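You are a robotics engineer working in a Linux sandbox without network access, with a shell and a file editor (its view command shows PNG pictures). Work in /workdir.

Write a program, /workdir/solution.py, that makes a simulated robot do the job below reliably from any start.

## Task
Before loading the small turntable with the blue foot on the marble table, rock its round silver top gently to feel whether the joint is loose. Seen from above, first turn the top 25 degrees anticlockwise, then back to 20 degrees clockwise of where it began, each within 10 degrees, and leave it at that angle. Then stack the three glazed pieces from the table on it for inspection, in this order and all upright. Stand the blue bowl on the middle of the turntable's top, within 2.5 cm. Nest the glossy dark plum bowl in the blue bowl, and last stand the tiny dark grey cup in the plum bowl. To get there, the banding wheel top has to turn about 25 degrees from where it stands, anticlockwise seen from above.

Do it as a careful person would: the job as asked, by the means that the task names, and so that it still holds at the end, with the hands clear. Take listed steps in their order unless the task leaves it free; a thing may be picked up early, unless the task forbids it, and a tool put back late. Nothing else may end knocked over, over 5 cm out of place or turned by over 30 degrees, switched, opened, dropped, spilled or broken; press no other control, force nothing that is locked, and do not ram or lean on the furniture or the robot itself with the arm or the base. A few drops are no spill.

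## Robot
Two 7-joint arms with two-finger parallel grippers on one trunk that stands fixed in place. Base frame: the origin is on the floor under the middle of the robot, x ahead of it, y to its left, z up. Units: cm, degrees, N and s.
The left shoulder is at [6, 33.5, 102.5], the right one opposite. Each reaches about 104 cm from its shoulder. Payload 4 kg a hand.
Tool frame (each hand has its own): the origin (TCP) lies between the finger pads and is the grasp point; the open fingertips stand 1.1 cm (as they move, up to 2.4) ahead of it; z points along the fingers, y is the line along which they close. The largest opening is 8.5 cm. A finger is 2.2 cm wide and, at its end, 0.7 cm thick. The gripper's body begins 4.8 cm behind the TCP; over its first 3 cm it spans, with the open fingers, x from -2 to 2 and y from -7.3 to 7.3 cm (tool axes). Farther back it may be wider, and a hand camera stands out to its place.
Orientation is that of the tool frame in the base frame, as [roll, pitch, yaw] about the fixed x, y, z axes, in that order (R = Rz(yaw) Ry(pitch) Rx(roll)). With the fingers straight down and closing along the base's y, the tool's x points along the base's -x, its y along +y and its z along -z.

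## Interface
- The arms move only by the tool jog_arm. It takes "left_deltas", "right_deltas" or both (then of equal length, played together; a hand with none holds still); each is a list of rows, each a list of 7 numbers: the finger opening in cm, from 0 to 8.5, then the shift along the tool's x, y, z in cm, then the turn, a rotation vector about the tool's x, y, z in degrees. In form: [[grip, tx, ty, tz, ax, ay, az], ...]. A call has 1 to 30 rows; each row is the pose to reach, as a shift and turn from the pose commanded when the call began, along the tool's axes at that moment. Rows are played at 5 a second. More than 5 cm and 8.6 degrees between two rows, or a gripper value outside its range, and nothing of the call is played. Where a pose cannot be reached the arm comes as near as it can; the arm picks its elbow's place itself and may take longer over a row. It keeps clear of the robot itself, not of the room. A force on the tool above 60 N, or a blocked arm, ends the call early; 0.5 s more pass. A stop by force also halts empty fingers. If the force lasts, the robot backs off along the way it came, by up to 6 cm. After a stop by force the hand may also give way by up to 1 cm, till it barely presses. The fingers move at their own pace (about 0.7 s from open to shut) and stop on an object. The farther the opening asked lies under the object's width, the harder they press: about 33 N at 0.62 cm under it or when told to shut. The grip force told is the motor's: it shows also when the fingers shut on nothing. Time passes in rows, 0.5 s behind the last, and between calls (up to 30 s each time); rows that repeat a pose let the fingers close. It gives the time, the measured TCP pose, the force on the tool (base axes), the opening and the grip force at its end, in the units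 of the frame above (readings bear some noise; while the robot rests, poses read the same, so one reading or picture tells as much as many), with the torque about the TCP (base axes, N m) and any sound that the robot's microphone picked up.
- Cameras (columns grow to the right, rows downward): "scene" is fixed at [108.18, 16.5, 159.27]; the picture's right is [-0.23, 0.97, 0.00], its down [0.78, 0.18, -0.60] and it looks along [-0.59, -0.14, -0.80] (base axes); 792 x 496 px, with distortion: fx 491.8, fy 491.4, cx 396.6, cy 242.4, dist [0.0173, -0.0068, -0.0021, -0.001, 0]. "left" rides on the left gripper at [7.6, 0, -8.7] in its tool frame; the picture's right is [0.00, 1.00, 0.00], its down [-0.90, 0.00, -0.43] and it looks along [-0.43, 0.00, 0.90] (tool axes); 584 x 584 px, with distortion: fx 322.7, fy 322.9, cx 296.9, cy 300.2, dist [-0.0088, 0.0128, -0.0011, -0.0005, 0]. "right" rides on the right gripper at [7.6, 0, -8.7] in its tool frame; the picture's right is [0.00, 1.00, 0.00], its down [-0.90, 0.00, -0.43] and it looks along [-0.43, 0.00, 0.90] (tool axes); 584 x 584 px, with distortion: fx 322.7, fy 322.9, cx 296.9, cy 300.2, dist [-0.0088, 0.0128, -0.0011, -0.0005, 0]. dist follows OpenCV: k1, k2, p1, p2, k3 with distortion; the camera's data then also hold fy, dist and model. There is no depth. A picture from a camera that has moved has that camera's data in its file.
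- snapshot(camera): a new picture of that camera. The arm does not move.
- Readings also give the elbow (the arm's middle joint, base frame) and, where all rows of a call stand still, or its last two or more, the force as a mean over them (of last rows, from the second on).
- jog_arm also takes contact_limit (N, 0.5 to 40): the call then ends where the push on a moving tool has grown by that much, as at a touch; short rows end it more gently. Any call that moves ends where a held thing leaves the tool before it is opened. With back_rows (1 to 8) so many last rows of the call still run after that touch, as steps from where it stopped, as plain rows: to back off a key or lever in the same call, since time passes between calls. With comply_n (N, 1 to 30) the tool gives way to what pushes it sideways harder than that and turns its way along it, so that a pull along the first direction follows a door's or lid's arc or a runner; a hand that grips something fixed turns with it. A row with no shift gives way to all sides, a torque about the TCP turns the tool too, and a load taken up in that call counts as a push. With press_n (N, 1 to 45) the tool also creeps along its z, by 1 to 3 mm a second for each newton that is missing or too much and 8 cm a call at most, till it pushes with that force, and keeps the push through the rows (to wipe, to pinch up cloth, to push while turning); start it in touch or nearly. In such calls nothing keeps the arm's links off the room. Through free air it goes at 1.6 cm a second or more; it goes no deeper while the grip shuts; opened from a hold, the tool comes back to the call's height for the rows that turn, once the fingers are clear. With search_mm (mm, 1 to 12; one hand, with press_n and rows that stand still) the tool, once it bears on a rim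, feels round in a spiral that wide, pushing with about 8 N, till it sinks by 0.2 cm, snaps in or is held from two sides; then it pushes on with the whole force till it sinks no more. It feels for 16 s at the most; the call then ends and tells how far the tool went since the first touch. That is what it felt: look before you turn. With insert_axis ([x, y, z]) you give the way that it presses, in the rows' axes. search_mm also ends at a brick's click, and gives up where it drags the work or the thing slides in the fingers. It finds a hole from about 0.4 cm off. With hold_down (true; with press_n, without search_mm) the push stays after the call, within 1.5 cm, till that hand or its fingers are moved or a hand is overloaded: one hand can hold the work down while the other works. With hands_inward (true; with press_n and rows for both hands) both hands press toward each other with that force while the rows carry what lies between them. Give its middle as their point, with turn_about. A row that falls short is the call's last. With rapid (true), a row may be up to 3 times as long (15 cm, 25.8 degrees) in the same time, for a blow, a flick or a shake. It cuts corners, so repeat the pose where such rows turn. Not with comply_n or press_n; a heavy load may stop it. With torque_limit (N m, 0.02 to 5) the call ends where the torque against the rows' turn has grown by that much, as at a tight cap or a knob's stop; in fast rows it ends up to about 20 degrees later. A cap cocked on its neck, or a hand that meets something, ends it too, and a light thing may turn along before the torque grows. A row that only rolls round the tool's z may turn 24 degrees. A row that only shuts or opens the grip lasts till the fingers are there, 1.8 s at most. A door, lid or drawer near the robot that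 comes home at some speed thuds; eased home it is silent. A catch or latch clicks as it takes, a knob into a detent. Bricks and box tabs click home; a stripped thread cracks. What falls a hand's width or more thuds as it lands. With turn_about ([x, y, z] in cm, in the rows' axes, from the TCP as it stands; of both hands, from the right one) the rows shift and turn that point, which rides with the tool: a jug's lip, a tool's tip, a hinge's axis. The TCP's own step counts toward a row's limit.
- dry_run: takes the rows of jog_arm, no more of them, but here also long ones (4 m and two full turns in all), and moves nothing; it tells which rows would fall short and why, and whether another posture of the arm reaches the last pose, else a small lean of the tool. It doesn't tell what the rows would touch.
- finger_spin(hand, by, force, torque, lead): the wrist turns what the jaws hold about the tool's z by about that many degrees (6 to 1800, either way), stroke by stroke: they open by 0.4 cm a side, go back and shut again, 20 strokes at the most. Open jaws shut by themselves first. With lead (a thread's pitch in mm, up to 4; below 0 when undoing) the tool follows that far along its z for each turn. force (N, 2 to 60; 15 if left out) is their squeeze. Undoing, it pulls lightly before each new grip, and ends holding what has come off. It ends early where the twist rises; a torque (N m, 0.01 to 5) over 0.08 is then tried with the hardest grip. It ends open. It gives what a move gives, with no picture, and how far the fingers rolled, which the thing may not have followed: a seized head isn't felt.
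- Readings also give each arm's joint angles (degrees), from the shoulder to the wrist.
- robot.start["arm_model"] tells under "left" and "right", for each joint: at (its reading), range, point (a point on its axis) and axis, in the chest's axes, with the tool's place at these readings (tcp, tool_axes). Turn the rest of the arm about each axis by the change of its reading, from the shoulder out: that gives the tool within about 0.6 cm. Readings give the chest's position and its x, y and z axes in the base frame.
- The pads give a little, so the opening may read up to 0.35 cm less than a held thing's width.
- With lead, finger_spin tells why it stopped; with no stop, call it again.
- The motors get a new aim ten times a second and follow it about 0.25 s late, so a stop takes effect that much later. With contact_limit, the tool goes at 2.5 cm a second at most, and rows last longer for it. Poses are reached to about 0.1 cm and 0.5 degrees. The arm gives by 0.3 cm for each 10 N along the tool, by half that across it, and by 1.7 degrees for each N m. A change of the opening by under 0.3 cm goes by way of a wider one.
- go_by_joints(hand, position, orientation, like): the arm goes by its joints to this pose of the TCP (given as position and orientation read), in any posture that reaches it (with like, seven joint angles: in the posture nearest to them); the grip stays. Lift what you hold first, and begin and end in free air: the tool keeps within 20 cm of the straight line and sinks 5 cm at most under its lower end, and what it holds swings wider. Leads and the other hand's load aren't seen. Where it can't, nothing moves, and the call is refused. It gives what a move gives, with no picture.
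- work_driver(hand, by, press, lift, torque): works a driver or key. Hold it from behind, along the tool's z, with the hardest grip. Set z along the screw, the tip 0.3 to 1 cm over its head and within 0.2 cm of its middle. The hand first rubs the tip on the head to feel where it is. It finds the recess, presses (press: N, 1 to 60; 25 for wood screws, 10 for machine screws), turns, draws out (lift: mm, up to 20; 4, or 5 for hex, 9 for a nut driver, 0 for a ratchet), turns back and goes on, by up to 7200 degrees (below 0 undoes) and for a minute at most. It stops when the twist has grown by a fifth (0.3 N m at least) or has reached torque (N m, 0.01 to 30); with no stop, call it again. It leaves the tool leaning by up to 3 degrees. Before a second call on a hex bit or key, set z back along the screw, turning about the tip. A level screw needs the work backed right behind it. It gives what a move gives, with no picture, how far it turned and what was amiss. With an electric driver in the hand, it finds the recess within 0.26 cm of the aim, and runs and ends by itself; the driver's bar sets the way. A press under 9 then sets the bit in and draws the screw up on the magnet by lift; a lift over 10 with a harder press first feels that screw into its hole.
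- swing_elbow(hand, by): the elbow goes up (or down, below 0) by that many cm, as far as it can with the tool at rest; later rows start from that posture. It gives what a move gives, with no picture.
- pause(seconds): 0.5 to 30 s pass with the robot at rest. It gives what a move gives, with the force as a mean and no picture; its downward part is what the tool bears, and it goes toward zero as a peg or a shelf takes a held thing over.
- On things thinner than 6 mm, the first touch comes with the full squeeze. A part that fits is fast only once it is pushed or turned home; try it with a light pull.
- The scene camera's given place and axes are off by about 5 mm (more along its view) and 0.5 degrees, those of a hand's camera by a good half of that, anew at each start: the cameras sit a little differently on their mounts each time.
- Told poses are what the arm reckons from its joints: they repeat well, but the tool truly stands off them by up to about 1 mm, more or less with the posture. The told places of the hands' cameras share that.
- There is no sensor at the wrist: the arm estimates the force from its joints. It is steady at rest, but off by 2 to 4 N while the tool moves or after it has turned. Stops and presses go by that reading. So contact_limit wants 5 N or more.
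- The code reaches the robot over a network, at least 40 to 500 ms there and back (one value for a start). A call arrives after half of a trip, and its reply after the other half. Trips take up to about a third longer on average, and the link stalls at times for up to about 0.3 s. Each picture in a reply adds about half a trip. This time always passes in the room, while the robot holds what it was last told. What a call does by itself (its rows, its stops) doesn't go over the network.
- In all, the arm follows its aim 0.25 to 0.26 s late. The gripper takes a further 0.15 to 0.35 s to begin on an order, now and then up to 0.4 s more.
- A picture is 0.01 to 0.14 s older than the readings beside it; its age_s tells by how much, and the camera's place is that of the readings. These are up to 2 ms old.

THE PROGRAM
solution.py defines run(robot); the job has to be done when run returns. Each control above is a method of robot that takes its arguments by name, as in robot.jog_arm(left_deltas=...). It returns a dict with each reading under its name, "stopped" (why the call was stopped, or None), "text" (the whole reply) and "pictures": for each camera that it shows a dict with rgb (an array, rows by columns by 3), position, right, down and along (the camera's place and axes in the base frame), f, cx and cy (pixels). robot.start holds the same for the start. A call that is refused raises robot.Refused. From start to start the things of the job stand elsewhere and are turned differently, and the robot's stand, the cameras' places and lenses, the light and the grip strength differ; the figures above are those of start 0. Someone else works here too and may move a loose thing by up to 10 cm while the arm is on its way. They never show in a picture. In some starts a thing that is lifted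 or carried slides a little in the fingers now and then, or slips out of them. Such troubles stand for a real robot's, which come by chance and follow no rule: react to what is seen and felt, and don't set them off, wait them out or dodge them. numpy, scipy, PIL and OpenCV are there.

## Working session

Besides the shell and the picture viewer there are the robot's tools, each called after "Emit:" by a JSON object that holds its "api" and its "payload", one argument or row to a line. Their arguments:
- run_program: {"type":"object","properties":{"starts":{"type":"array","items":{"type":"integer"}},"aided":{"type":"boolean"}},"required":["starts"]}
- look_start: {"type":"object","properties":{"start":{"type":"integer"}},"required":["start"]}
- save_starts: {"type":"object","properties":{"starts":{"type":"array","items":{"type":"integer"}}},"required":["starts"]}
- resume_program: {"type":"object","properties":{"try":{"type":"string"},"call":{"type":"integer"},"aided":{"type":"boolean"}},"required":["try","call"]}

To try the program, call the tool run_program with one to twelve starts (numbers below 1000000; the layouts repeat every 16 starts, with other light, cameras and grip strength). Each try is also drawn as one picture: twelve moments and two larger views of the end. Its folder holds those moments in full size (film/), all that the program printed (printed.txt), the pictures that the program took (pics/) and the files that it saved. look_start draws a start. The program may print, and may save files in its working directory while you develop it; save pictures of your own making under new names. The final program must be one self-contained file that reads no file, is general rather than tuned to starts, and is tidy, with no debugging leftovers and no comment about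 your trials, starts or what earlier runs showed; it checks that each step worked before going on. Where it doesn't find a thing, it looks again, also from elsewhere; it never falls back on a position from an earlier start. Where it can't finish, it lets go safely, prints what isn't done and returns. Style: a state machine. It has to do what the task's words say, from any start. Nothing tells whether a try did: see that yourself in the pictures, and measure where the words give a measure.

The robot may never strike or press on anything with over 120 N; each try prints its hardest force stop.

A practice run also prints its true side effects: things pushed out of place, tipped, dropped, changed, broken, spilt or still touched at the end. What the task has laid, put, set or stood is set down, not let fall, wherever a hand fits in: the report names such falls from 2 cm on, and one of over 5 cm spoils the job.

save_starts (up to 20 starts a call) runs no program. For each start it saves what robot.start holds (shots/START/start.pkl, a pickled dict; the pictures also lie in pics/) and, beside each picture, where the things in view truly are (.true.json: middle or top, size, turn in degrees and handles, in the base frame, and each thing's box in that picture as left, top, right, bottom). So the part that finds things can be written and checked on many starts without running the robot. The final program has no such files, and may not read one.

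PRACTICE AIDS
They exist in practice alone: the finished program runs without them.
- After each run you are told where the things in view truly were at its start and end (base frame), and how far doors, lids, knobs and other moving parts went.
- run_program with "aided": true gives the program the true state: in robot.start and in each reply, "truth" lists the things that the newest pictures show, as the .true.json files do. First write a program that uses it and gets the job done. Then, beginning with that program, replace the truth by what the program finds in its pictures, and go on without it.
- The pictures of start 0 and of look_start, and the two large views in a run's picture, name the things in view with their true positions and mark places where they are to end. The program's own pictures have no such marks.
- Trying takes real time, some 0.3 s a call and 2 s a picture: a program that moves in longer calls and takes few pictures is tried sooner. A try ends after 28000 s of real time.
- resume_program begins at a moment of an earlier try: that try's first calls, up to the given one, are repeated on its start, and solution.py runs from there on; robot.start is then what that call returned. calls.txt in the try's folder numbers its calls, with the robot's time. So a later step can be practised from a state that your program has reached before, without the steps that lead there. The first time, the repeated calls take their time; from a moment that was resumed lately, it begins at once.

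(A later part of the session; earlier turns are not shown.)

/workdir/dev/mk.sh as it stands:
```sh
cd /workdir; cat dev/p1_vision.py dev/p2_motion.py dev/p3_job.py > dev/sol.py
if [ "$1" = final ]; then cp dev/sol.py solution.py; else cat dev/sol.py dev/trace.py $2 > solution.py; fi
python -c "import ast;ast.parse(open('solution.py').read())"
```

Emit:
{"api": "run_program", "payload": {
  "starts": [100,101,102,103,104,105,106,107,108,109,110,111]
}}

```text
start 100: the program ran to its end; ended at 196 s after 94 calls; force stops 0; side effects: none; picture: runs/013_start100/film.png
truly, at the start (base frame, cm): banding wheel top middle [55.0, 6.0, 81.7], turned to 90.0 degrees (shut 0.0, open 360.0); glazed bowl middle [54.4, -24.0, 79.1], turned -92.0 degrees; banding wheel plate top [55.0, 6.0, 82.4], turned 180.0 degrees; glazed bowl middle [76.8, -8.0, 78.8], turned 43.0 degrees; glazed bowl top [54.4, -24.0, 76.6], turned -92.0 degrees; glazed cup middle [51.7, 43.9, 78.3], turned -2.0 degrees; plum bowl top [76.8, -8.0, 76.6], turned 43.0 degrees; banding wheel middle [55.0, 6.0, 78.1], turned 90.0 degrees; stirring stick middle [77.9, 27.0, 85.3], turned -177.0 degrees; calliper leg middle [52.9, -34.7, 76.6], turned to 0.0 degrees (shut 0.0, open 60.0); calliper wing nut middle [45.5, -37.0, 77.4], turned to 0.0 degrees (shut 0.0, open 180.0); glaze brush middle [77.1, 28.0, 85.4], turned -174.0 degrees; glaze jar lid middle [78.0, 42.0, 84.4], turned -90.0 degrees; wooden callipers middle [54.3, -38.8, 76.9], turned 180.0 degrees; brush beaker middle [80.0, 28.0, 80.8], turned 180.0 degrees
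truly, at the end (base frame, cm): banding wheel top middle [55.0, 6.0, 81.7], turned to 67.0 degrees (shut 0.0, open 360.0); glazed bowl middle [55.5, 6.4, 85.6], turned -18.0 degrees; banding wheel plate top [55.0, 6.0, 82.4], turned 157.0 degrees; glazed bowl middle [55.5, 6.4, 85.9], turned 85.0 degrees; glazed bowl top [55.5, 6.4, 83.0], turned -18.0 degrees; glazed cup middle [55.8, 6.5, 86.0], turned -52.0 degrees; plum bowl top [55.5, 6.4, 83.6], turned 85.0 degrees; calliper wing nut middle [45.5, -37.0, 77.4], turned to 0.0 degrees (shut 0.0, open 180.0); calliper leg middle [52.9, -34.7, 76.6], turned to 0.0 degrees (shut 0.0, open 60.0); wooden callipers middle [54.3, -38.8, 76.9], turned 180.0 degrees; rubber stamp middle [51.0, -55.0, 79.5], turned -90.0 degrees; wine glass middle [72.0, -46.0, 85.7], turned 180.0 degrees
truly, parts that move: banding wheel top turns from 0 (shut) to 360 (open) degrees: 90 at the start, 67 to 114.8 on the way, 67 at the end; calliper leg turns from 0 (shut) to 60 (open) degrees: 0 at the start, 0 to 0 on the way, 0 at the end; calliper wing nut turns from 0 (shut) to 180 (open) degrees: 0 at the start, 0 to 0 on the way, 0 at the end
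Done: the top was rocked and stands at -25 degrees, with the pieces stacked on it.

start 101: the program ran to its end; ended at 211 s after 94 calls; force stops 0; side effects: none; picture: runs/013_start101/film.png
truly, at the start (base frame, cm): banding wheel top middle [55.0, -4.0, 81.7], turned to 90.0 degrees (shut 0.0, open 360.0); glazed bowl middle [65.7, -31.6, 79.1], turned -170.0 degrees; banding wheel plate top [55.0, -4.0, 82.4], turned 180.0 degrees; glazed bowl middle [85.2, -21.9, 78.8], turned 56.0 degrees; glazed bowl top [65.7, -31.6, 76.6], turned -170.0 degrees; glazed cup middle [62.3, 29.5, 78.3], turned -58.0 degrees; plum bowl top [85.2, -21.9, 76.6], turned 56.0 degrees; stirring stick middle [77.9, 17.0, 85.3], turned -177.0 degrees; glaze brush middle [77.1, 18.0, 85.4], turned -174.0 degrees; banding wheel middle [55.0, -4.0, 78.1], turned 90.0 degrees; glaze jar lid middle [78.0, 32.0, 84.4], turned -90.0 degrees; brush beaker middle [80.0, 18.0, 80.8], turned 180.0 degrees; calliper wing nut middle [45.5, -47.0, 77.4], turned to 0.0 degrees (shut 0.0, open 180.0); calliper leg middle [52.9, -44.7, 76.6], turned to 0.0 degrees (shut 0.0, open 60.0); glaze jar middle [78.0, 32.0, 80.4], turned -90.0 degrees; wooden callipers middle [54.3, -48.8, 76.9], turned 180.0 degrees
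truly, at the end (base frame, cm): banding wheel top middle [55.0, -4.0, 81.7], turned to 69.1 degrees (shut 0.0, open 360.0); glazed bowl middle [55.0, -4.2, 85.6], turned -118.0 degrees; banding wheel plate top [55.0, -4.0, 82.4], turned 159.0 degrees; glazed bowl middle [54.9, -4.3, 85.9], turned 98.0 degrees; glazed bowl top [55.0, -4.2, 83.0], turned -118.0 degrees; glazed cup middle [54.6, -4.4, 86.0], turned -87.0 degrees; plum bowl top [54.9, -4.3, 83.6], turned 98.0 degrees; calliper wing nut middle [45.5, -47.0, 77.4], turned to 0.0 degrees (shut 0.0, open 180.0); calliper leg middle [52.9, -44.7, 76.6], turned to 0.0 degrees (shut 0.0, open 60.0); wooden callipers middle [54.3, -48.8, 76.9], turned 180.0 degrees; unfired clay bowl middle [55.0, 62.0, 78.7], turned 180.0 degrees; wine glass middle [72.0, -56.0, 85.7], turned 180.0 degrees; rubber stamp middle [51.0, -65.0, 79.5], turned -90.0 degrees
truly, parts that move: banding wheel top turns from 0 (shut) to 360 (open) degrees: 90 at the start, 68.3 to 114.7 on the way, 69.1 at the end; calliper wing nut turns from 0 (shut) to 180 (open) degrees: 0 at the start, 0 to 0 on the way, 0 at the end; calliper leg turns from 0 (shut) to 60 (open) degrees: 0 at the start, 0 to 0 on the way, 0 at the end
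Done: the top was rocked and stands at -23 degrees, with the pieces stacked on it.

start 102: the program ran to its end; ended at 175 s after 93 calls; force stops 0; side effects: none; picture: runs/013_start102/film.png
truly, at the start (base frame, cm): banding wheel top middle [55.0, -4.0, 81.7], turned to 90.0 degrees (shut 0.0, open 360.0); glazed bowl middle [62.4, -34.1, 79.1], turned -6.0 degrees; banding wheel plate top [55.0, -4.0, 82.4], turned 180.0 degrees; glazed bowl middle [83.7, -12.1, 78.8], turned -132.0 degrees; glazed bowl top [62.4, -34.1, 76.6], turned -6.0 degrees; glazed cup middle [56.3, 32.9, 78.3], turned 157.0 degrees; plum bowl top [83.7, -12.1, 76.6], turned -132.0 degrees; banding wheel middle [55.0, -4.0, 78.1], turned 90.0 degrees; calliper leg middle [52.9, -44.7, 76.6], turned to 0.0 degrees (shut 0.0, open 60.0); calliper wing nut middle [45.5, -47.0, 77.4], turned to 0.0 degrees (shut 0.0, open 180.0); wooden callipers middle [54.3, -48.8, 76.9], turned -180.0 degrees; wine glass middle [72.0, -56.0, 85.7], turned -180.0 degrees; stirring stick middle [77.9, 17.0, 85.3], turned -177.0 degrees; lid middle [85.0, -46.0, 104.7], turned -100.0 degrees; glaze brush middle [77.1, 18.0, 85.4], turned -174.0 degrees; white wine bottle middle [85.0, -46.0, 90.8], turned -100.0 degrees
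truly, at the end (base frame, cm): banding wheel top middle [55.0, -4.0, 81.7], turned to 72.0 degrees (shut 0.0, open 360.0); glazed bowl middle [55.2, -3.6, 85.6], turned 53.0 degrees; banding wheel plate top [55.0, -4.0, 82.4], turned 162.0 degrees; glazed bowl middle [55.3, -3.6, 85.9], turned -102.0 degrees; glazed bowl top [55.2, -3.6, 83.0], turned 53.0 degrees; glazed cup middle [55.2, -3.6, 86.0], turned 130.0 degrees; plum bowl top [55.3, -3.6, 83.6], turned -102.0 degrees; calliper wing nut middle [45.5, -47.0, 77.4], turned to 0.0 degrees (shut 0.0, open 180.0); calliper leg middle [52.9, -44.7, 76.6], turned to 0.0 degrees (shut 0.0, open 60.0); wooden callipers middle [54.3, -48.8, 76.9], turned -180.0 degrees; unfired clay bowl middle [55.0, 62.0, 78.7], turned -180.0 degrees; wine glass middle [72.0, -56.0, 85.7], turned -180.0 degrees; rubber stamp middle [51.0, -65.0, 79.5], turned -90.0 degrees
truly, parts that move: banding wheel top turns from 0 (shut) to 360 (open) degrees: 90 at the start, 70.3 to 115.5 on the way, 72 at the end; calliper leg turns from 0 (shut) to 60 (open) degrees: 0 at the start, 0 to 0 on the way, 0 at the end; calliper wing nut turns from 0 (shut) to 180 (open) degrees: 0 at the start, 0 to 0 on the way, 0 at the end
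Done: the top was rocked and stands at -20 degrees, with the pieces stacked on it.

start 103: the program ran to its end; ended at 220 s after 97 calls; force stops 0; side effects: none; picture: runs/013_start103/film.png
truly, at the start (base frame, cm): banding wheel top middle [55.0, 1.0, 81.7], turned to 90.0 degrees (shut 0.0, open 360.0); glazed bowl middle [48.2, -28.0, 79.1], turned -83.0 degrees; banding wheel plate top [55.0, 1.0, 82.4], turned 180.0 degrees; glazed bowl middle [67.9, -16.1, 78.8], turned -5.0 degrees; glazed bowl top [48.2, -28.0, 76.6], turned -83.0 degrees; glazed cup middle [54.2, 31.8, 78.3], turned -112.0 degrees; plum bowl top [67.9, -16.1, 76.6], turned -5.0 degrees; stirring stick middle [77.9, 22.0, 85.3], turned -177.0 degrees; glaze brush middle [77.1, 23.0, 85.4], turned -174.0 degrees; banding wheel middle [55.0, 1.0, 78.1], turned 90.0 degrees; glaze jar lid middle [78.0, 37.0, 84.4], turned -90.0 degrees; calliper wing nut middle [45.5, -42.0, 77.4], turned to 0.0 degrees (shut 0.0, open 180.0); brush beaker middle [80.0, 23.0, 80.8], turned 180.0 degrees; calliper leg middle [52.9, -39.7, 76.6], turned to 0.0 degrees (shut 0.0, open 60.0); glaze jar middle [78.0, 37.0, 80.4], turned -90.0 degrees; wooden callipers middle [54.3, -43.8, 76.9], turned 180.0 degrees
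truly, at the end (base frame, cm): banding wheel top middle [55.0, 1.0, 81.7], turned to 72.9 degrees (shut 0.0, open 360.0); glazed bowl middle [54.9, 0.8, 85.6], turned -13.0 degrees; banding wheel plate top [55.0, 1.0, 82.4], turned 163.0 degrees; glazed bowl middle [54.8, 0.8, 85.9], turned 32.0 degrees; glazed bowl top [54.9, 0.8, 83.0], turned -13.0 degrees; glazed cup middle [55.1, 0.9, 86.0], turned -113.0 degrees; plum bowl top [54.8, 0.8, 83.6], turned 32.0 degrees; calliper wing nut middle [45.5, -42.0, 77.4], turned to 0.0 degrees (shut 0.0, open 180.0); calliper leg middle [52.9, -39.7, 76.6], turned to 0.0 degrees (shut 0.0, open 60.0); wooden callipers middle [54.3, -43.8, 76.9], turned 180.0 degrees; rubber stamp middle [51.0, -60.0, 79.5], turned -90.0 degrees; wine glass middle [72.0, -51.0, 85.7], turned 180.0 degrees
truly, parts that move: banding wheel top turns from 0 (shut) to 360 (open) degrees: 90 at the start, 68.7 to 113.7 on the way, 72.9 at the end; calliper wing nut turns from 0 (shut) to 180 (open) degrees: 0 at the start, 0 to 0 on the way, 0 at the end; calliper leg turns from 0 (shut) to 60 (open) degrees: 0 at the start, 0 to 0 on the way, 0 at the end; ink pad lid turns from 0 (shut) to 150 (open) degrees: -0 at the start, -0 to -0 on the way, -0 at the end
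Done: the top was rocked and stands at -20 degrees, with the pieces stacked on it.

start 104: the program ran to its end; ended at 202 s after 94 calls; force stops 0; side effects: none; picture: runs/013_start104/film.png
truly, at the start (base frame, cm): banding wheel top middle [60.0, 6.0, 81.7], turned to 90.0 degrees (shut 0.0, open 360.0); glazed bowl middle [65.7, -26.5, 79.1], turned -96.0 degrees; banding wheel plate top [60.0, 6.0, 82.4], turned 180.0 degrees; glazed bowl middle [85.1, -4.4, 78.8], turned -41.0 degrees; glazed bowl top [65.7, -26.5, 76.6], turned -96.0 degrees; glazed cup middle [66.0, 32.1, 78.3], turned -3.0 degrees; plum bowl top [85.1, -4.4, 76.6], turned -41.0 degrees; banding wheel middle [60.0, 6.0, 78.1], turned 90.0 degrees; calliper wing nut middle [50.5, -37.0, 77.4], turned to 0.0 degrees (shut 0.0, open 180.0); calliper leg middle [57.9, -34.7, 76.6], turned to 0.0 degrees (shut 0.0, open 60.0); wooden callipers middle [59.3, -38.8, 76.9], turned -180.0 degrees
truly, at the end (base frame, cm): banding wheel top middle [60.0, 6.0, 81.7], turned to 67.6 degrees (shut 0.0, open 360.0); glazed bowl middle [60.2, 6.0, 85.6], turned -45.0 degrees; banding wheel plate top [60.0, 6.0, 82.4], turned 158.0 degrees; glazed bowl middle [60.0, 6.1, 85.9], turned -45.0 degrees; glazed bowl top [60.2, 6.0, 83.0], turned -45.0 degrees; glazed cup middle [59.9, 6.1, 86.0], turned -32.0 degrees; plum bowl top [60.0, 6.1, 83.6], turned -45.0 degrees; calliper wing nut middle [50.5, -37.0, 77.4], turned to 0.0 degrees (shut 0.0, open 180.0); calliper leg middle [57.9, -34.7, 76.6], turned to 0.0 degrees (shut 0.0, open 60.0); wooden callipers middle [59.3, -38.8, 76.9], turned -180.0 degrees; rubber stamp middle [56.0, -55.0, 79.5], turned -90.0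 degrees; wine glass middle [77.0, -46.0, 85.7], turned -180.0 degrees
truly, parts that move: banding wheel top turns from 0 (shut) to 360 (open) degrees: 90 at the start, 67.5 to 114.8 on the way, 67.6 at the end; calliper wing nut turns from 0 (shut) to 180 (open) degrees: 0 at the start, 0 to 0 on the way, 0 at the end; calliper leg turns from 0 (shut) to 60 (open) degrees: 0 at the start, 0 to 0 on the way, 0 at the end
Done: the top was rocked and stands at -24 degrees, with the pieces stacked on it.

start 105: the program ran to its end; ended at 192 s after 96 calls; force stops 0; side effects: none; picture: runs/013_start105/film.png
truly, at the start (base frame, cm): banding wheel top middle [60.0, 1.0, 81.7], turned to 90.0 degrees (shut 0.0, open 360.0); glazed bowl middle [75.6, -31.7, 79.1], turned -88.0 degrees; banding wheel plate top [60.0, 1.0, 82.4], turned 180.0 degrees; glazed bowl middle [80.0, -8.5, 78.8], turned -42.0 degrees; glazed bowl top [75.6, -31.7, 76.6], turned -88.0 degrees; glazed cup middle [76.0, 12.3, 78.3], turned -156.0 degrees; plum bowl top [80.0, -8.5, 76.6], turned -42.0 degrees; calliper wing nut middle [50.5, -42.0, 77.4], turned to 0.0 degrees (shut 0.0, open 180.0); calliper leg middle [57.9, -39.7, 76.6], turned to 0.0 degrees (shut 0.0, open 60.0); wooden callipers middle [59.3, -43.8, 76.9], turned 180.0 degrees; banding wheel middle [60.0, 1.0, 78.1], turned 90.0 degrees; wine glass middle [77.0, -51.0, 85.7], turned 180.0 degrees; rubber stamp middle [56.0, -60.0, 79.5], turned -90.0 degrees
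truly, at the end (base frame, cm): banding wheel top middle [60.0, 1.0, 81.7], turned to 69.0 degrees (shut 0.0, open 360.0); glazed bowl middle [60.0, 0.9, 85.6], turned -2.0 degrees; banding wheel plate top [60.0, 1.0, 82.4], turned 159.0 degrees; glazed bowl middle [59.9, 0.8, 85.9], turned -41.0 degrees; glazed bowl top [60.0, 0.9, 83.0], turned -2.0 degrees; glazed cup middle [59.9, 0.7, 86.0], turned 117.0 degrees; plum bowl top [59.9, 0.8, 83.6], turned -41.0 degrees; calliper wing nut middle [50.5, -42.0, 77.4], turned to 0.0 degrees (shut 0.0, open 180.0); calliper leg middle [57.9, -39.7, 76.6], turned to 0.0 degrees (shut 0.0, open 60.0); wooden callipers middle [59.3, -43.8, 76.9], turned 180.0 degrees; rubber stamp middle [56.0, -60.0, 79.5], turned -90.0 degrees
truly, parts that move: banding wheel top turns from 0 (shut) to 360 (open) degrees: 90 at the start, 68.9 to 114.8 on the way, 69 at the end; calliper wing nut turns from 0 (shut) to 180 (open) degrees: 0 at the start, 0 to 0 on the way, 0 at the end; calliper leg turns from 0 (shut) to 60 (open) degrees: 0 at the start, 0 to 0 on the way, 0 at the end
Done: the top was rocked and stands at -23 degrees, with the pieces stacked on it.

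start 106: the program ran to its end; ended at 258 s after 114 calls; force stops 0; side effects: none; picture: runs/013_start106/film.png
truly, at the start (base frame, cm): banding wheel top middle [50.0, 1.0, 81.7], turned to 90.0 degrees (shut 0.0, open 360.0); glazed bowl middle [60.0, -28.0, 79.1], turned 180.0 degrees; banding wheel plate top [50.0, 1.0, 82.4], turned 180.0 degrees; glazed bowl middle [80.1, -11.2, 78.8], turned 36.0 degrees; glazed bowl top [60.0, -28.0, 76.6], turned 180.0 degrees; glazed cup middle [45.6, 48.4, 78.3], turned 116.0 degrees; plum bowl top [80.1, -11.2, 76.6], turned 36.0 degrees; banding wheel middle [50.0, 1.0, 78.1], turned 90.0 degrees; stirring stick middle [72.9, 22.0, 85.3], turned -177.0 degrees; glaze brush middle [72.1, 23.0, 85.4], turned -174.0 degrees; calliper leg middle [47.9, -39.7, 76.6], turned to 0.0 degrees (shut 0.0, open 60.0); glaze jar lid middle [73.0, 37.0, 84.4], turned -90.0 degrees; calliper wing nut middle [40.5, -42.0, 77.4], turned to 0.0 degrees (shut 0.0, open 180.0)
truly, at the end (base frame, cm): banding wheel top middle [50.0, 1.0, 81.7], turned to 70.2 degrees (shut 0.0, open 360.0); glazed bowl middle [50.2, 0.9, 85.6], turned -31.0 degrees; banding wheel plate top [50.0, 1.0, 82.4], turned 160.0 degrees; glazed bowl middle [50.2, 0.9, 85.9], turned 82.0 degrees; glazed bowl top [50.2, 0.9, 83.0], turned -31.0 degrees; glazed cup middle [50.4, 1.0, 86.0], turned 52.0 degrees; plum bowl top [50.2, 0.9, 83.6], turned 82.0 degrees; calliper wing nut middle [40.5, -42.0, 77.4], turned to 0.0 degrees (shut 0.0, open 180.0); calliper leg middle [47.9, -39.7, 76.6], turned to 0.0 degrees (shut 0.0, open 60.0); wooden callipers middle [49.3, -43.8, 76.9], turned 180.0 degrees; wine glass middle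 [67.0, -51.0, 85.7], turned 180.0 degrees; rubber stamp middle [46.0, -60.0, 79.5], turned -90.0 degrees; lid middle [80.0, -41.0, 104.7], turned -100.0 degrees; glaze jar lid middle [73.0, 37.0, 84.4], turned -90.0 degrees; stirring stick middle [72.9, 22.0, 85.3], turned -177.0 degrees; glaze brush middle [72.1, 23.0, 85.4], turned -174.0 degrees
truly, parts that move: banding wheel top turns from 0 (shut) to 360 (open) degrees: 90 at the start, 70 to 115.5 on the way, 70.2 at the end; calliper leg turns from 0 (shut) to 60 (open) degrees: 0 at the start, 0 to 0 on the way, 0 at the end; calliper wing nut turns from 0 (shut) to 180 (open) degrees: 0 at the start, 0 to 0 on the way, 0 at the end
Done: the top was rocked and stands at -22 degrees, with the pieces stacked on it.

start 107: the program ran to its end; ended at 206 s after 106 calls; force stops 0; side effects: none; picture: runs/013_start107/film.png
truly, at the start (base frame, cm): banding wheel top middle [55.0, 1.0, 81.7], turned to 90.0 degrees (shut 0.0, open 360.0); glazed bowl middle [51.7, -27.9, 79.1], turned -172.0 degrees; banding wheel plate top [55.0, 1.0, 82.4], turned 180.0 degrees; glazed bowl middle [79.5, -16.0, 78.8], turned 156.0 degrees; glazed bowl top [51.7, -27.9, 76.6], turned -172.0 degrees; glazed cup middle [67.0, 4.2, 78.3], turned -83.0 degrees; plum bowl top [79.5, -16.0, 76.6], turned 156.0 degrees; calliper wing nut middle [45.5, -42.0, 77.4], turned to 0.0 degrees (shut 0.0, open 180.0); calliper leg middle [52.9, -39.7, 76.6], turned to 0.0 degrees (shut 0.0, open 60.0); banding wheel middle [55.0, 1.0, 78.1], turned 90.0 degrees; wooden callipers middle [54.3, -43.8, 76.9], turned 180.0 degrees; wine glass middle [72.0, -51.0, 85.7], turned 180.0 degrees; lid middle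 [85.0, -41.0, 104.7], turned -100.0 degrees; stirring stick middle [77.9, 22.0, 85.3], turned -177.0 degrees; glaze brush middle [77.1, 23.0, 85.4], turned -174.0 degrees; rubber stamp middle [51.0, -60.0, 79.5], turned -90.0 degrees
truly, at the end (base frame, cm): banding wheel top middle [55.0, 1.0, 81.7], turned to 69.5 degrees (shut 0.0, open 360.0); glazed bowl middle [55.1, 1.0, 85.6], turned 179.0 degrees; banding wheel plate top [55.0, 1.0, 82.4], turned 159.0 degrees; glazed bowl middle [55.2, 1.0, 85.9], turned -157.0 degrees; glazed bowl top [55.1, 1.0, 83.0], turned 179.0 degrees; glazed cup middle [55.1, 0.6, 86.0], turned -168.0 degrees; plum bowl top [55.2, 1.0, 83.6], turned -157.0 degrees; calliper wing nut middle [45.5, -42.0, 77.4], turned to 0.0 degrees (shut 0.0, open 180.0); calliper leg middle [52.9, -39.7, 76.6], turned to 0.0 degrees (shut 0.0, open 60.0); wooden callipers middle [54.3, -43.8, 76.9], turned 180.0 degrees; rubber stamp middle [51.0, -60.0, 79.5], turned -90.0 degrees; wine glass middle [72.0, -51.0, 85.7], turned 180.0 degrees
truly, parts that move: banding wheel top turns from 0 (shut) to 360 (open) degrees: 90 at the start, 68.6 to 114 on the way, 69.5 at the end; calliper wing nut turns from 0 (shut) to 180 (open) degrees: 0 at the start, 0 to 0 on the way, 0 at the end; calliper leg turns from 0 (shut) to 60 (open) degrees: 0 at the start, 0 to 0 on the way, 0 at the end; ink pad lid turns from 0 (shut) to 150 (open) degrees: -0 at the start, -0 to -0 on the way, -0 at the end
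Done: the top was rocked and stands at -22 degrees, with the pieces stacked on it.

start 108: the program ran to its end; ended at 196 s after 93 calls; force stops 0; side effects: none; picture: runs/013_start108/film.png
truly, at the start (base frame, cm): banding wheel top middle [55.0, -4.0, 81.7], turned to 90.0 degrees (shut 0.0, open 360.0); glazed bowl middle [74.0, -32.2, 79.1], turned -8.0 degrees; banding wheel plate top [55.0, -4.0, 82.4], turned 180.0 degrees; glazed bowl middle [76.6, -12.7, 78.8], turned -137.0 degrees; glazed bowl top [74.0, -32.2, 76.6], turned -8.0 degrees; glazed cup middle [61.6, 34.3, 78.3], turned 85.0 degrees; plum bowl top [76.6, -12.7, 76.6], turned -137.0 degrees; banding wheel middle [55.0, -4.0, 78.1], turned 90.0 degrees; calliper wing nut middle [45.5, -47.0, 77.4], turned to 0.0 degrees (shut 0.0, open 180.0); calliper leg middle [52.9, -44.7, 76.6], turned to 0.0 degrees (shut 0.0, open 60.0); stirring stick middle [77.9, 17.0, 85.3], turned -177.0 degrees; glaze brush middle [77.1, 18.0, 85.4], turned -174.0 degrees
truly, at the end (base frame, cm): banding wheel top middle [55.0, -4.0, 81.7], turned to 70.6 degrees (shut 0.0, open 360.0); glazed bowl middle [55.0, -3.9, 85.6], turned 57.0 degrees; banding wheel plate top [55.0, -4.0, 82.4], turned 161.0 degrees; glazed bowl middle [55.0, -3.9, 85.9], turned -114.0 degrees; glazed bowl top [55.0, -3.9, 83.0], turned 57.0 degrees; glazed cup middle [55.3, -3.9, 86.0], turned 55.0 degrees; plum bowl top [55.0, -3.9, 83.6], turned -114.0 degrees; calliper wing nut middle [45.5, -47.0, 77.4], turned to 0.0 degrees (shut 0.0, open 180.0); calliper leg middle [52.9, -44.7, 76.6], turned to 0.0 degrees (shut 0.0, open 60.0); wooden callipers middle [54.3, -48.8, 76.9], turned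 180.0 degrees; unfired clay bowl middle [55.0, 62.0, 78.7], turned 180.0 degrees; wine glass middle [72.0, -56.0, 85.7], turned 180.0 degrees; rubber stamp middle [51.0, -65.0, 79.5], turned -90.0 degrees
truly, parts that move: banding wheel top turns from 0 (shut) to 360 (open) degrees: 90 at the start, 70.6 to 116.5 on the way, 70.6 at the end; calliper wing nut turns from 0 (shut) to 180 (open) degrees: 0 at the start, 0 to 0 on the way, 0 at the end; calliper leg turns from 0 (shut) to 60 (open) degrees: 0 at the start, 0 to 0 on the way, 0 at the end
Done: the top was rocked and stands at -21 degrees, with the pieces stacked on it.

start 109: the program ran to its end; ended at 218 s after 101 calls; force stops 0; side effects: none; picture: runs/013_start109/film.png
truly, at the start (base frame, cm): banding wheel top middle [55.0, -4.0, 81.7], turned to 90.0 degrees (shut 0.0, open 360.0); glazed bowl middle [59.8, -33.7, 79.1], turned 1.0 degrees; banding wheel plate top [55.0, -4.0, 82.4], turned 180.0 degrees; glazed bowl middle [81.5, -17.6, 78.8], turned -165.0 degrees; glazed bowl top [59.8, -33.7, 76.6], turned 1.0 degrees; glazed cup middle [45.6, 13.3, 78.3], turned -118.0 degrees; plum bowl top [81.5, -17.6, 76.6], turned -165.0 degrees; banding wheel middle [55.0, -4.0, 78.1], turned 90.0 degrees; stirring stick middle [77.9, 17.0, 85.3], turned -177.0 degrees; glaze brush middle [77.1, 18.0, 85.4], turned -174.0 degrees; calliper wing nut middle [45.5, -47.0, 77.4], turned to 0.0 degrees (shut 0.0, open 180.0); brush beaker middle [80.0, 18.0, 80.8], turned 180.0 degrees; calliper leg middle [52.9, -44.7, 76.6], turned to 0.0 degrees (shut 0.0, open 60.0); glaze jar lid middle [78.0, 32.0, 84.4], turned -90.0 degrees
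truly, at the end (base frame, cm): banding wheel top middle [55.0, -4.0, 81.7], turned to 65.8 degrees (shut 0.0, open 360.0); glazed bowl middle [55.1, -4.0, 85.6], turned 31.0 degrees; banding wheel plate top [55.0, -4.0, 82.4], turned 156.0 degrees; glazed bowl middle [54.9, -4.0, 85.9], turned -150.0 degrees; glazed bowl top [55.1, -4.0, 83.0], turned 31.0 degrees; glazed cup middle [55.3, -3.7, 86.0], turned -128.0 degrees; plum bowl top [54.9, -4.0, 83.6], turned -150.0 degrees; calliper wing nut middle [45.5, -47.0, 77.4], turned to 0.0 degrees (shut 0.0, open 180.0); calliper leg middle [52.9, -44.7, 76.6], turned to 0.0 degrees (shut 0.0, open 60.0); wooden callipers middle [54.3, -48.8, 76.9], turned 180.0 degrees; unfired clay bowl middle [55.0, 62.0, 78.7], turned 180.0 degrees; wine glass middle [72.0, -56.0, 85.7], turned 180.0 degrees; rubber stamp middle [51.0, -65.0, 79.5], turned -90.0 degrees
truly, parts that move: banding wheel top turns from 0 (shut) to 360 (open) degrees: 90 at the start, 65.6 to 114.9 on the way, 65.8 at the end; calliper wing nut turns from 0 (shut) to 180 (open) degrees: 0 at the start, 0 to 0 on the way, 0 at the end; calliper leg turns from 0 (shut) to 60 (open) degrees: 0 at the start, 0 to 0 on the way, 0 at the end
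Done: the top was rocked and stands at -26 degrees, with the pieces stacked on it.

start 110: the program ran to its end; ended at 191 s after 93 calls; force stops 0; side effects: none; picture: runs/013_start110/film.png
truly, at the start (base frame, cm): banding wheel top middle [60.0, 1.0, 81.7], turned to 90.0 degrees (shut 0.0, open 360.0); glazed bowl middle [60.2, -24.2, 79.1], turned -170.0 degrees; banding wheel plate top [60.0, 1.0, 82.4], turned 180.0 degrees; glazed bowl middle [90.9, -6.8, 78.8], turned 84.0 degrees; glazed bowl top [60.2, -24.2, 76.6], turned -170.0 degrees; glazed cup middle [64.7, 12.9, 78.3], turned 103.0 degrees; plum bowl top [90.9, -6.8, 76.6], turned 84.0 degrees; calliper wing nut middle [50.5, -42.0, 77.4], turned to 0.0 degrees (shut 0.0, open 180.0); calliper leg middle [57.9, -39.7, 76.6], turned to 0.0 degrees (shut 0.0, open 60.0); wooden callipers middle [59.3, -43.8, 76.9], turned 180.0 degrees; banding wheel middle [60.0, 1.0, 78.1], turned 90.0 degrees; stirring stick middle [82.9, 22.0, 85.3], turned -177.0 degrees; glaze brush middle [82.1, 23.0, 85.4], turned -174.0 degrees; glaze jar lid middle [83.0, 37.0, 84.4], turned -90.0 degrees; wine glass middle [77.0, -51.0, 85.7], turned 180.0 degrees; rubber stamp middle [56.0, -60.0, 79.5], turned -90.0 degrees
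truly, at the end (base frame, cm): banding wheel top middle [60.0, 1.0, 81.7], turned to 68.3 degrees (shut 0.0, open 360.0); glazed bowl middle [60.3, 1.2, 85.6], turned -146.0 degrees; banding wheel plate top [60.0, 1.0, 82.4], turned 158.0 degrees; glazed bowl middle [60.4, 1.2, 85.9], turned 99.0 degrees; glazed bowl top [60.3, 1.2, 83.0], turned -146.0 degrees; glazed cup middle [60.4, 1.3, 86.0], turned 84.0 degrees; plum bowl top [60.4, 1.2, 83.6], turned 99.0 degrees; calliper wing nut middle [50.5, -42.0, 77.4], turned to 0.0 degrees (shut 0.0, open 180.0); calliper leg middle [57.9, -39.7, 76.6], turned to 0.0 degrees (shut 0.0, open 60.0); wooden callipers middle [59.3, -43.8, 76.9], turned 180.0 degrees; rubber stamp middle [56.0, -60.0, 79.5], turned -90.0 degrees
truly, parts that move: banding wheel top turns from 0 (shut) to 360 (open) degrees: 90 at the start, 68.3 to 114.8 on the way, 68.3 at the end; calliper wing nut turns from 0 (shut) to 180 (open) degrees: 0 at the start, 0 to 0 on the way, 0 at the end; calliper leg turns from 0 (shut) to 60 (open) degrees: 0 at the start, 0 to 0 on the way, 0 at the end
Done: the top was rocked and stands at -24 degrees, with the pieces stacked on it.

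start 111: the program ran to its end; ended at 187 s after 93 calls; force stops 0; side effects: none; picture: runs/013_start111/film.png
truly, at the start (base frame, cm): banding wheel top middle [55.0, -4.0, 81.7], turned to 90.0 degrees (shut 0.0, open 360.0); glazed bowl middle [56.6, -30.7, 79.1], turned -86.0 degrees; banding wheel plate top [55.0, -4.0, 82.4], turned 180.0 degrees; glazed bowl middle [84.9, -16.5, 78.8], turned 153.0 degrees; glazed bowl top [56.6, -30.7, 76.6], turned -86.0 degrees; glazed cup middle [55.7, 34.1, 78.3], turned 118.0 degrees; plum bowl top [84.9, -16.5, 76.6], turned 153.0 degrees; stirring stick middle [77.9, 17.0, 85.3], turned -177.0 degrees; banding wheel middle [55.0, -4.0, 78.1], turned 90.0 degrees; glaze brush middle [77.1, 18.0, 85.4], turned -174.0 degrees; calliper leg middle [52.9, -44.7, 76.6], turned to 0.0 degrees (shut 0.0, open 60.0); calliper wing nut middle [45.5, -47.0, 77.4], turned to 0.0 degrees (shut 0.0, open 180.0); glaze jar lid middle [78.0, 32.0, 84.4], turned -90.0 degrees; brush beaker middle [80.0, 18.0, 80.8], turned 180.0 degrees; wooden callipers middle [54.3, -48.8, 76.9], turned 180.0 degrees; glaze jar middle [78.0, 32.0, 80.4], turned -90.0 degrees
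truly, at the end (base frame, cm): banding wheel top middle [55.0, -4.0, 81.7], turned to 68.6 degrees (shut 0.0, open 360.0); glazed bowl middle [54.9, -4.2, 85.6], turned -53.0 degrees; banding wheel plate top [55.0, -4.0, 82.4], turned 159.0 degrees; glazed bowl middle [54.9, -4.2, 85.9], turned -128.0 degrees; glazed bowl top [54.9, -4.2, 83.0], turned -53.0 degrees; glazed cup middle [55.1, -4.1, 86.0], turned 88.0 degrees; plum bowl top [54.9, -4.2, 83.6], turned -128.0 degrees; calliper wing nut middle [45.5, -47.0, 77.4], turned to 0.0 degrees (shut 0.0, open 180.0); calliper leg middle [52.9, -44.7, 76.6], turned to 0.0 degrees (shut 0.0, open 60.0); wooden callipers middle [54.3, -48.8, 76.9], turned 180.0 degrees; unfired clay bowl middle [55.0, 62.0, 78.7], turned 180.0 degrees; rubber stamp middle [51.0, -65.0, 79.5], turned -90.0 degrees; wine glass middle [72.0, -56.0, 85.7], turned 180.0 degrees
truly, parts that move: banding wheel top turns from 0 (shut) to 360 (open) degrees: 90 at the start, 68.6 to 114.4 on the way, 68.6 at the end; calliper leg turns from 0 (shut) to 60 (open) degrees: 0 at the start, 0 to 0 on the way, 0 at the end; calliper wing nut turns from 0 (shut) to 180 (open) degrees: 0 at the start, 0 to 0 on the way, 0 at the end
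Done: the top was rocked and stands at -24 degrees, with the pieces stacked on it.
```

View /workdir/runs/013_start106/film.png

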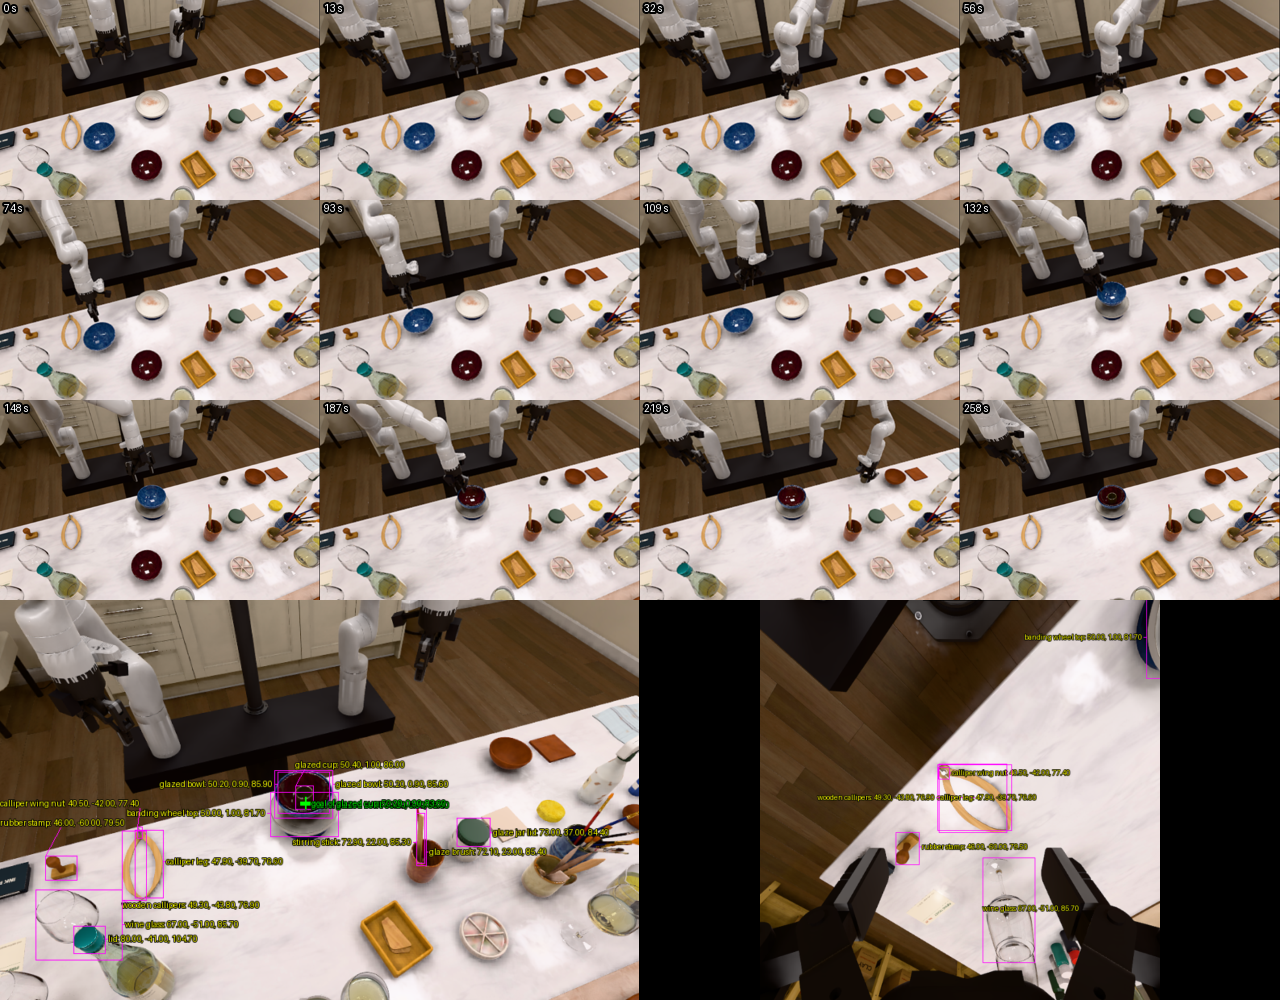

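```bash
cd /workdir && cp solution.py dev/banked_013.py && ls runs/013_start106 runs/013_start106/film && cut -c1-150 runs/013_start106/calls.txt | sed -n 28,75p
```

```text
runs/013_start106:
calls.txt
film
film.png
pics
printed.txt
solution.py

runs/013_start106/film:
00_0s.png
01_13s.png
02_32s.png
03_56s.png
04_74s.png
05_93s.png
06_109s.png
07_132s.png
08_148s.png
09_187s.png
10_219s.png
11_258s.png
28 71.1 s jog_arm
29 73.8 s jog_arm
30 74.2 s snapshot
31 78.2 s jog_arm
32 78.6 s snapshot
33 81.0 s jog_arm
34 83.1 s jog_arm
35 83.5 s snapshot
36 85.9 s jog_arm
37 87.0 s jog_arm
38 89.1 s jog_arm
39 91.8 s jog_arm
40 93.1 s jog_arm
41 98.2 s jog_arm
42 98.7 s snapshot
43 99.3 s snapshot
44 103.2 s jog_arm
45 103.6 s snapshot
46 109.4 s jog_arm
47 112.1 s jog_arm
48 112.5 s snapshot
49 116.7 s jog_arm
50 117.1 s snapshot
51 119.4 s jog_arm
52 121.6 s jog_arm
53 122.0 s snapshot
54 124.3 s jog_arm
55 129.7 s jog_arm
56 131.6 s jog_arm
57 132.0 s snapshot
58 133.6 s jog_arm
59 134.0 s snapshot
60 136.5 s jog_arm
61 138.7 s jog_arm
62 141.4 s jog_arm
63 142.9 s jog_arm
64 146.4 s jog_arm
65 146.9 s snapshot
66 147.6 s snapshot
67 151.8 s jog_arm
68 152.2 s snapshot
69 156.3 s jog_arm
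70 159.0 s jog_arm
71 159.4 s snapshot
72 163.4 s jog_arm
73 163.8 s snapshot
74 166.2 s jog_arm
75 168.4 s jog_arm
```

```bash
cd /workdir && bash dev/mk.sh dev && cat > dev/rep2.py <<'E'
import sys,re,glob,numpy as np
for r in sorted(sum([glob.glob(f'/workdir/runs/{a}*') for a in sys.argv[1:]],[]),key=lambda s:(s.split('_')[0],int(s.split('start')[1]))):
    L=open(r+'/log.txt').read().split('\n'); st={}; falls=[]; state=''; op=8; extra=[]
    for i,l in enumerate(L):
        if re.match('[A-Z_]+ ',l): state=l.split(); views=0
        if l.startswith('!!') or 'PUT_BACK' in l: extra.append(state[1]+':'+l.strip()[8:70])
        if 'False' in l and 'follow' in l: extra.append('moved-'+state[1]+'@'+state[0][:4])
        if l.startswith('TURN_WHEEL') and 'blue' not in l: extra.append(l)
        if 'read_wheel' in l:
            views+=1
            if views>1: extra.append(f'view{views}-{state[1]}')
        if '> grasp' in l:
            m=re.search(r'grasp (.)\w+ (\S+) .*tip (\d+).*roll (\S+) stretch (\S+) fit (.)\w+ room (\S+) risk (\S+)',l)
            if m[6]=='F' or float(m[7])<1.5 or float(m[8])>.002: extra.append(f'{state[1]} {m[2]} tip{m[3]} {m[6]} room{m[7]} risk{m[8]}')
        m=re.match(r'  (\d+) (\w+)',l)
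        if m:
            prev=dict(st)
            for n,v in re.findall(r' (blue|plum|cup)=(\(.*?\))',l): st[n]=eval(v)
            for v in re.findall(r' top=(\S+)',l): st['top']=float(v)
            o=re.search(r' o=(\S+)',l)
            if o:
                o=float(o[1])
                if state[0]=='SET_DOWN' and o>op+.6:
                    n=state[1]; falls.append(f"{prev[n][0][2]-st[n][0][2]:.1f}/{prev[n][2]}")
                op=o
    print(r.split('/')[-1],st['top'],[st[n][2] for n in ('blue','plum','cup') if n in st],*falls,extra)
E
```

```text
(no output)
```

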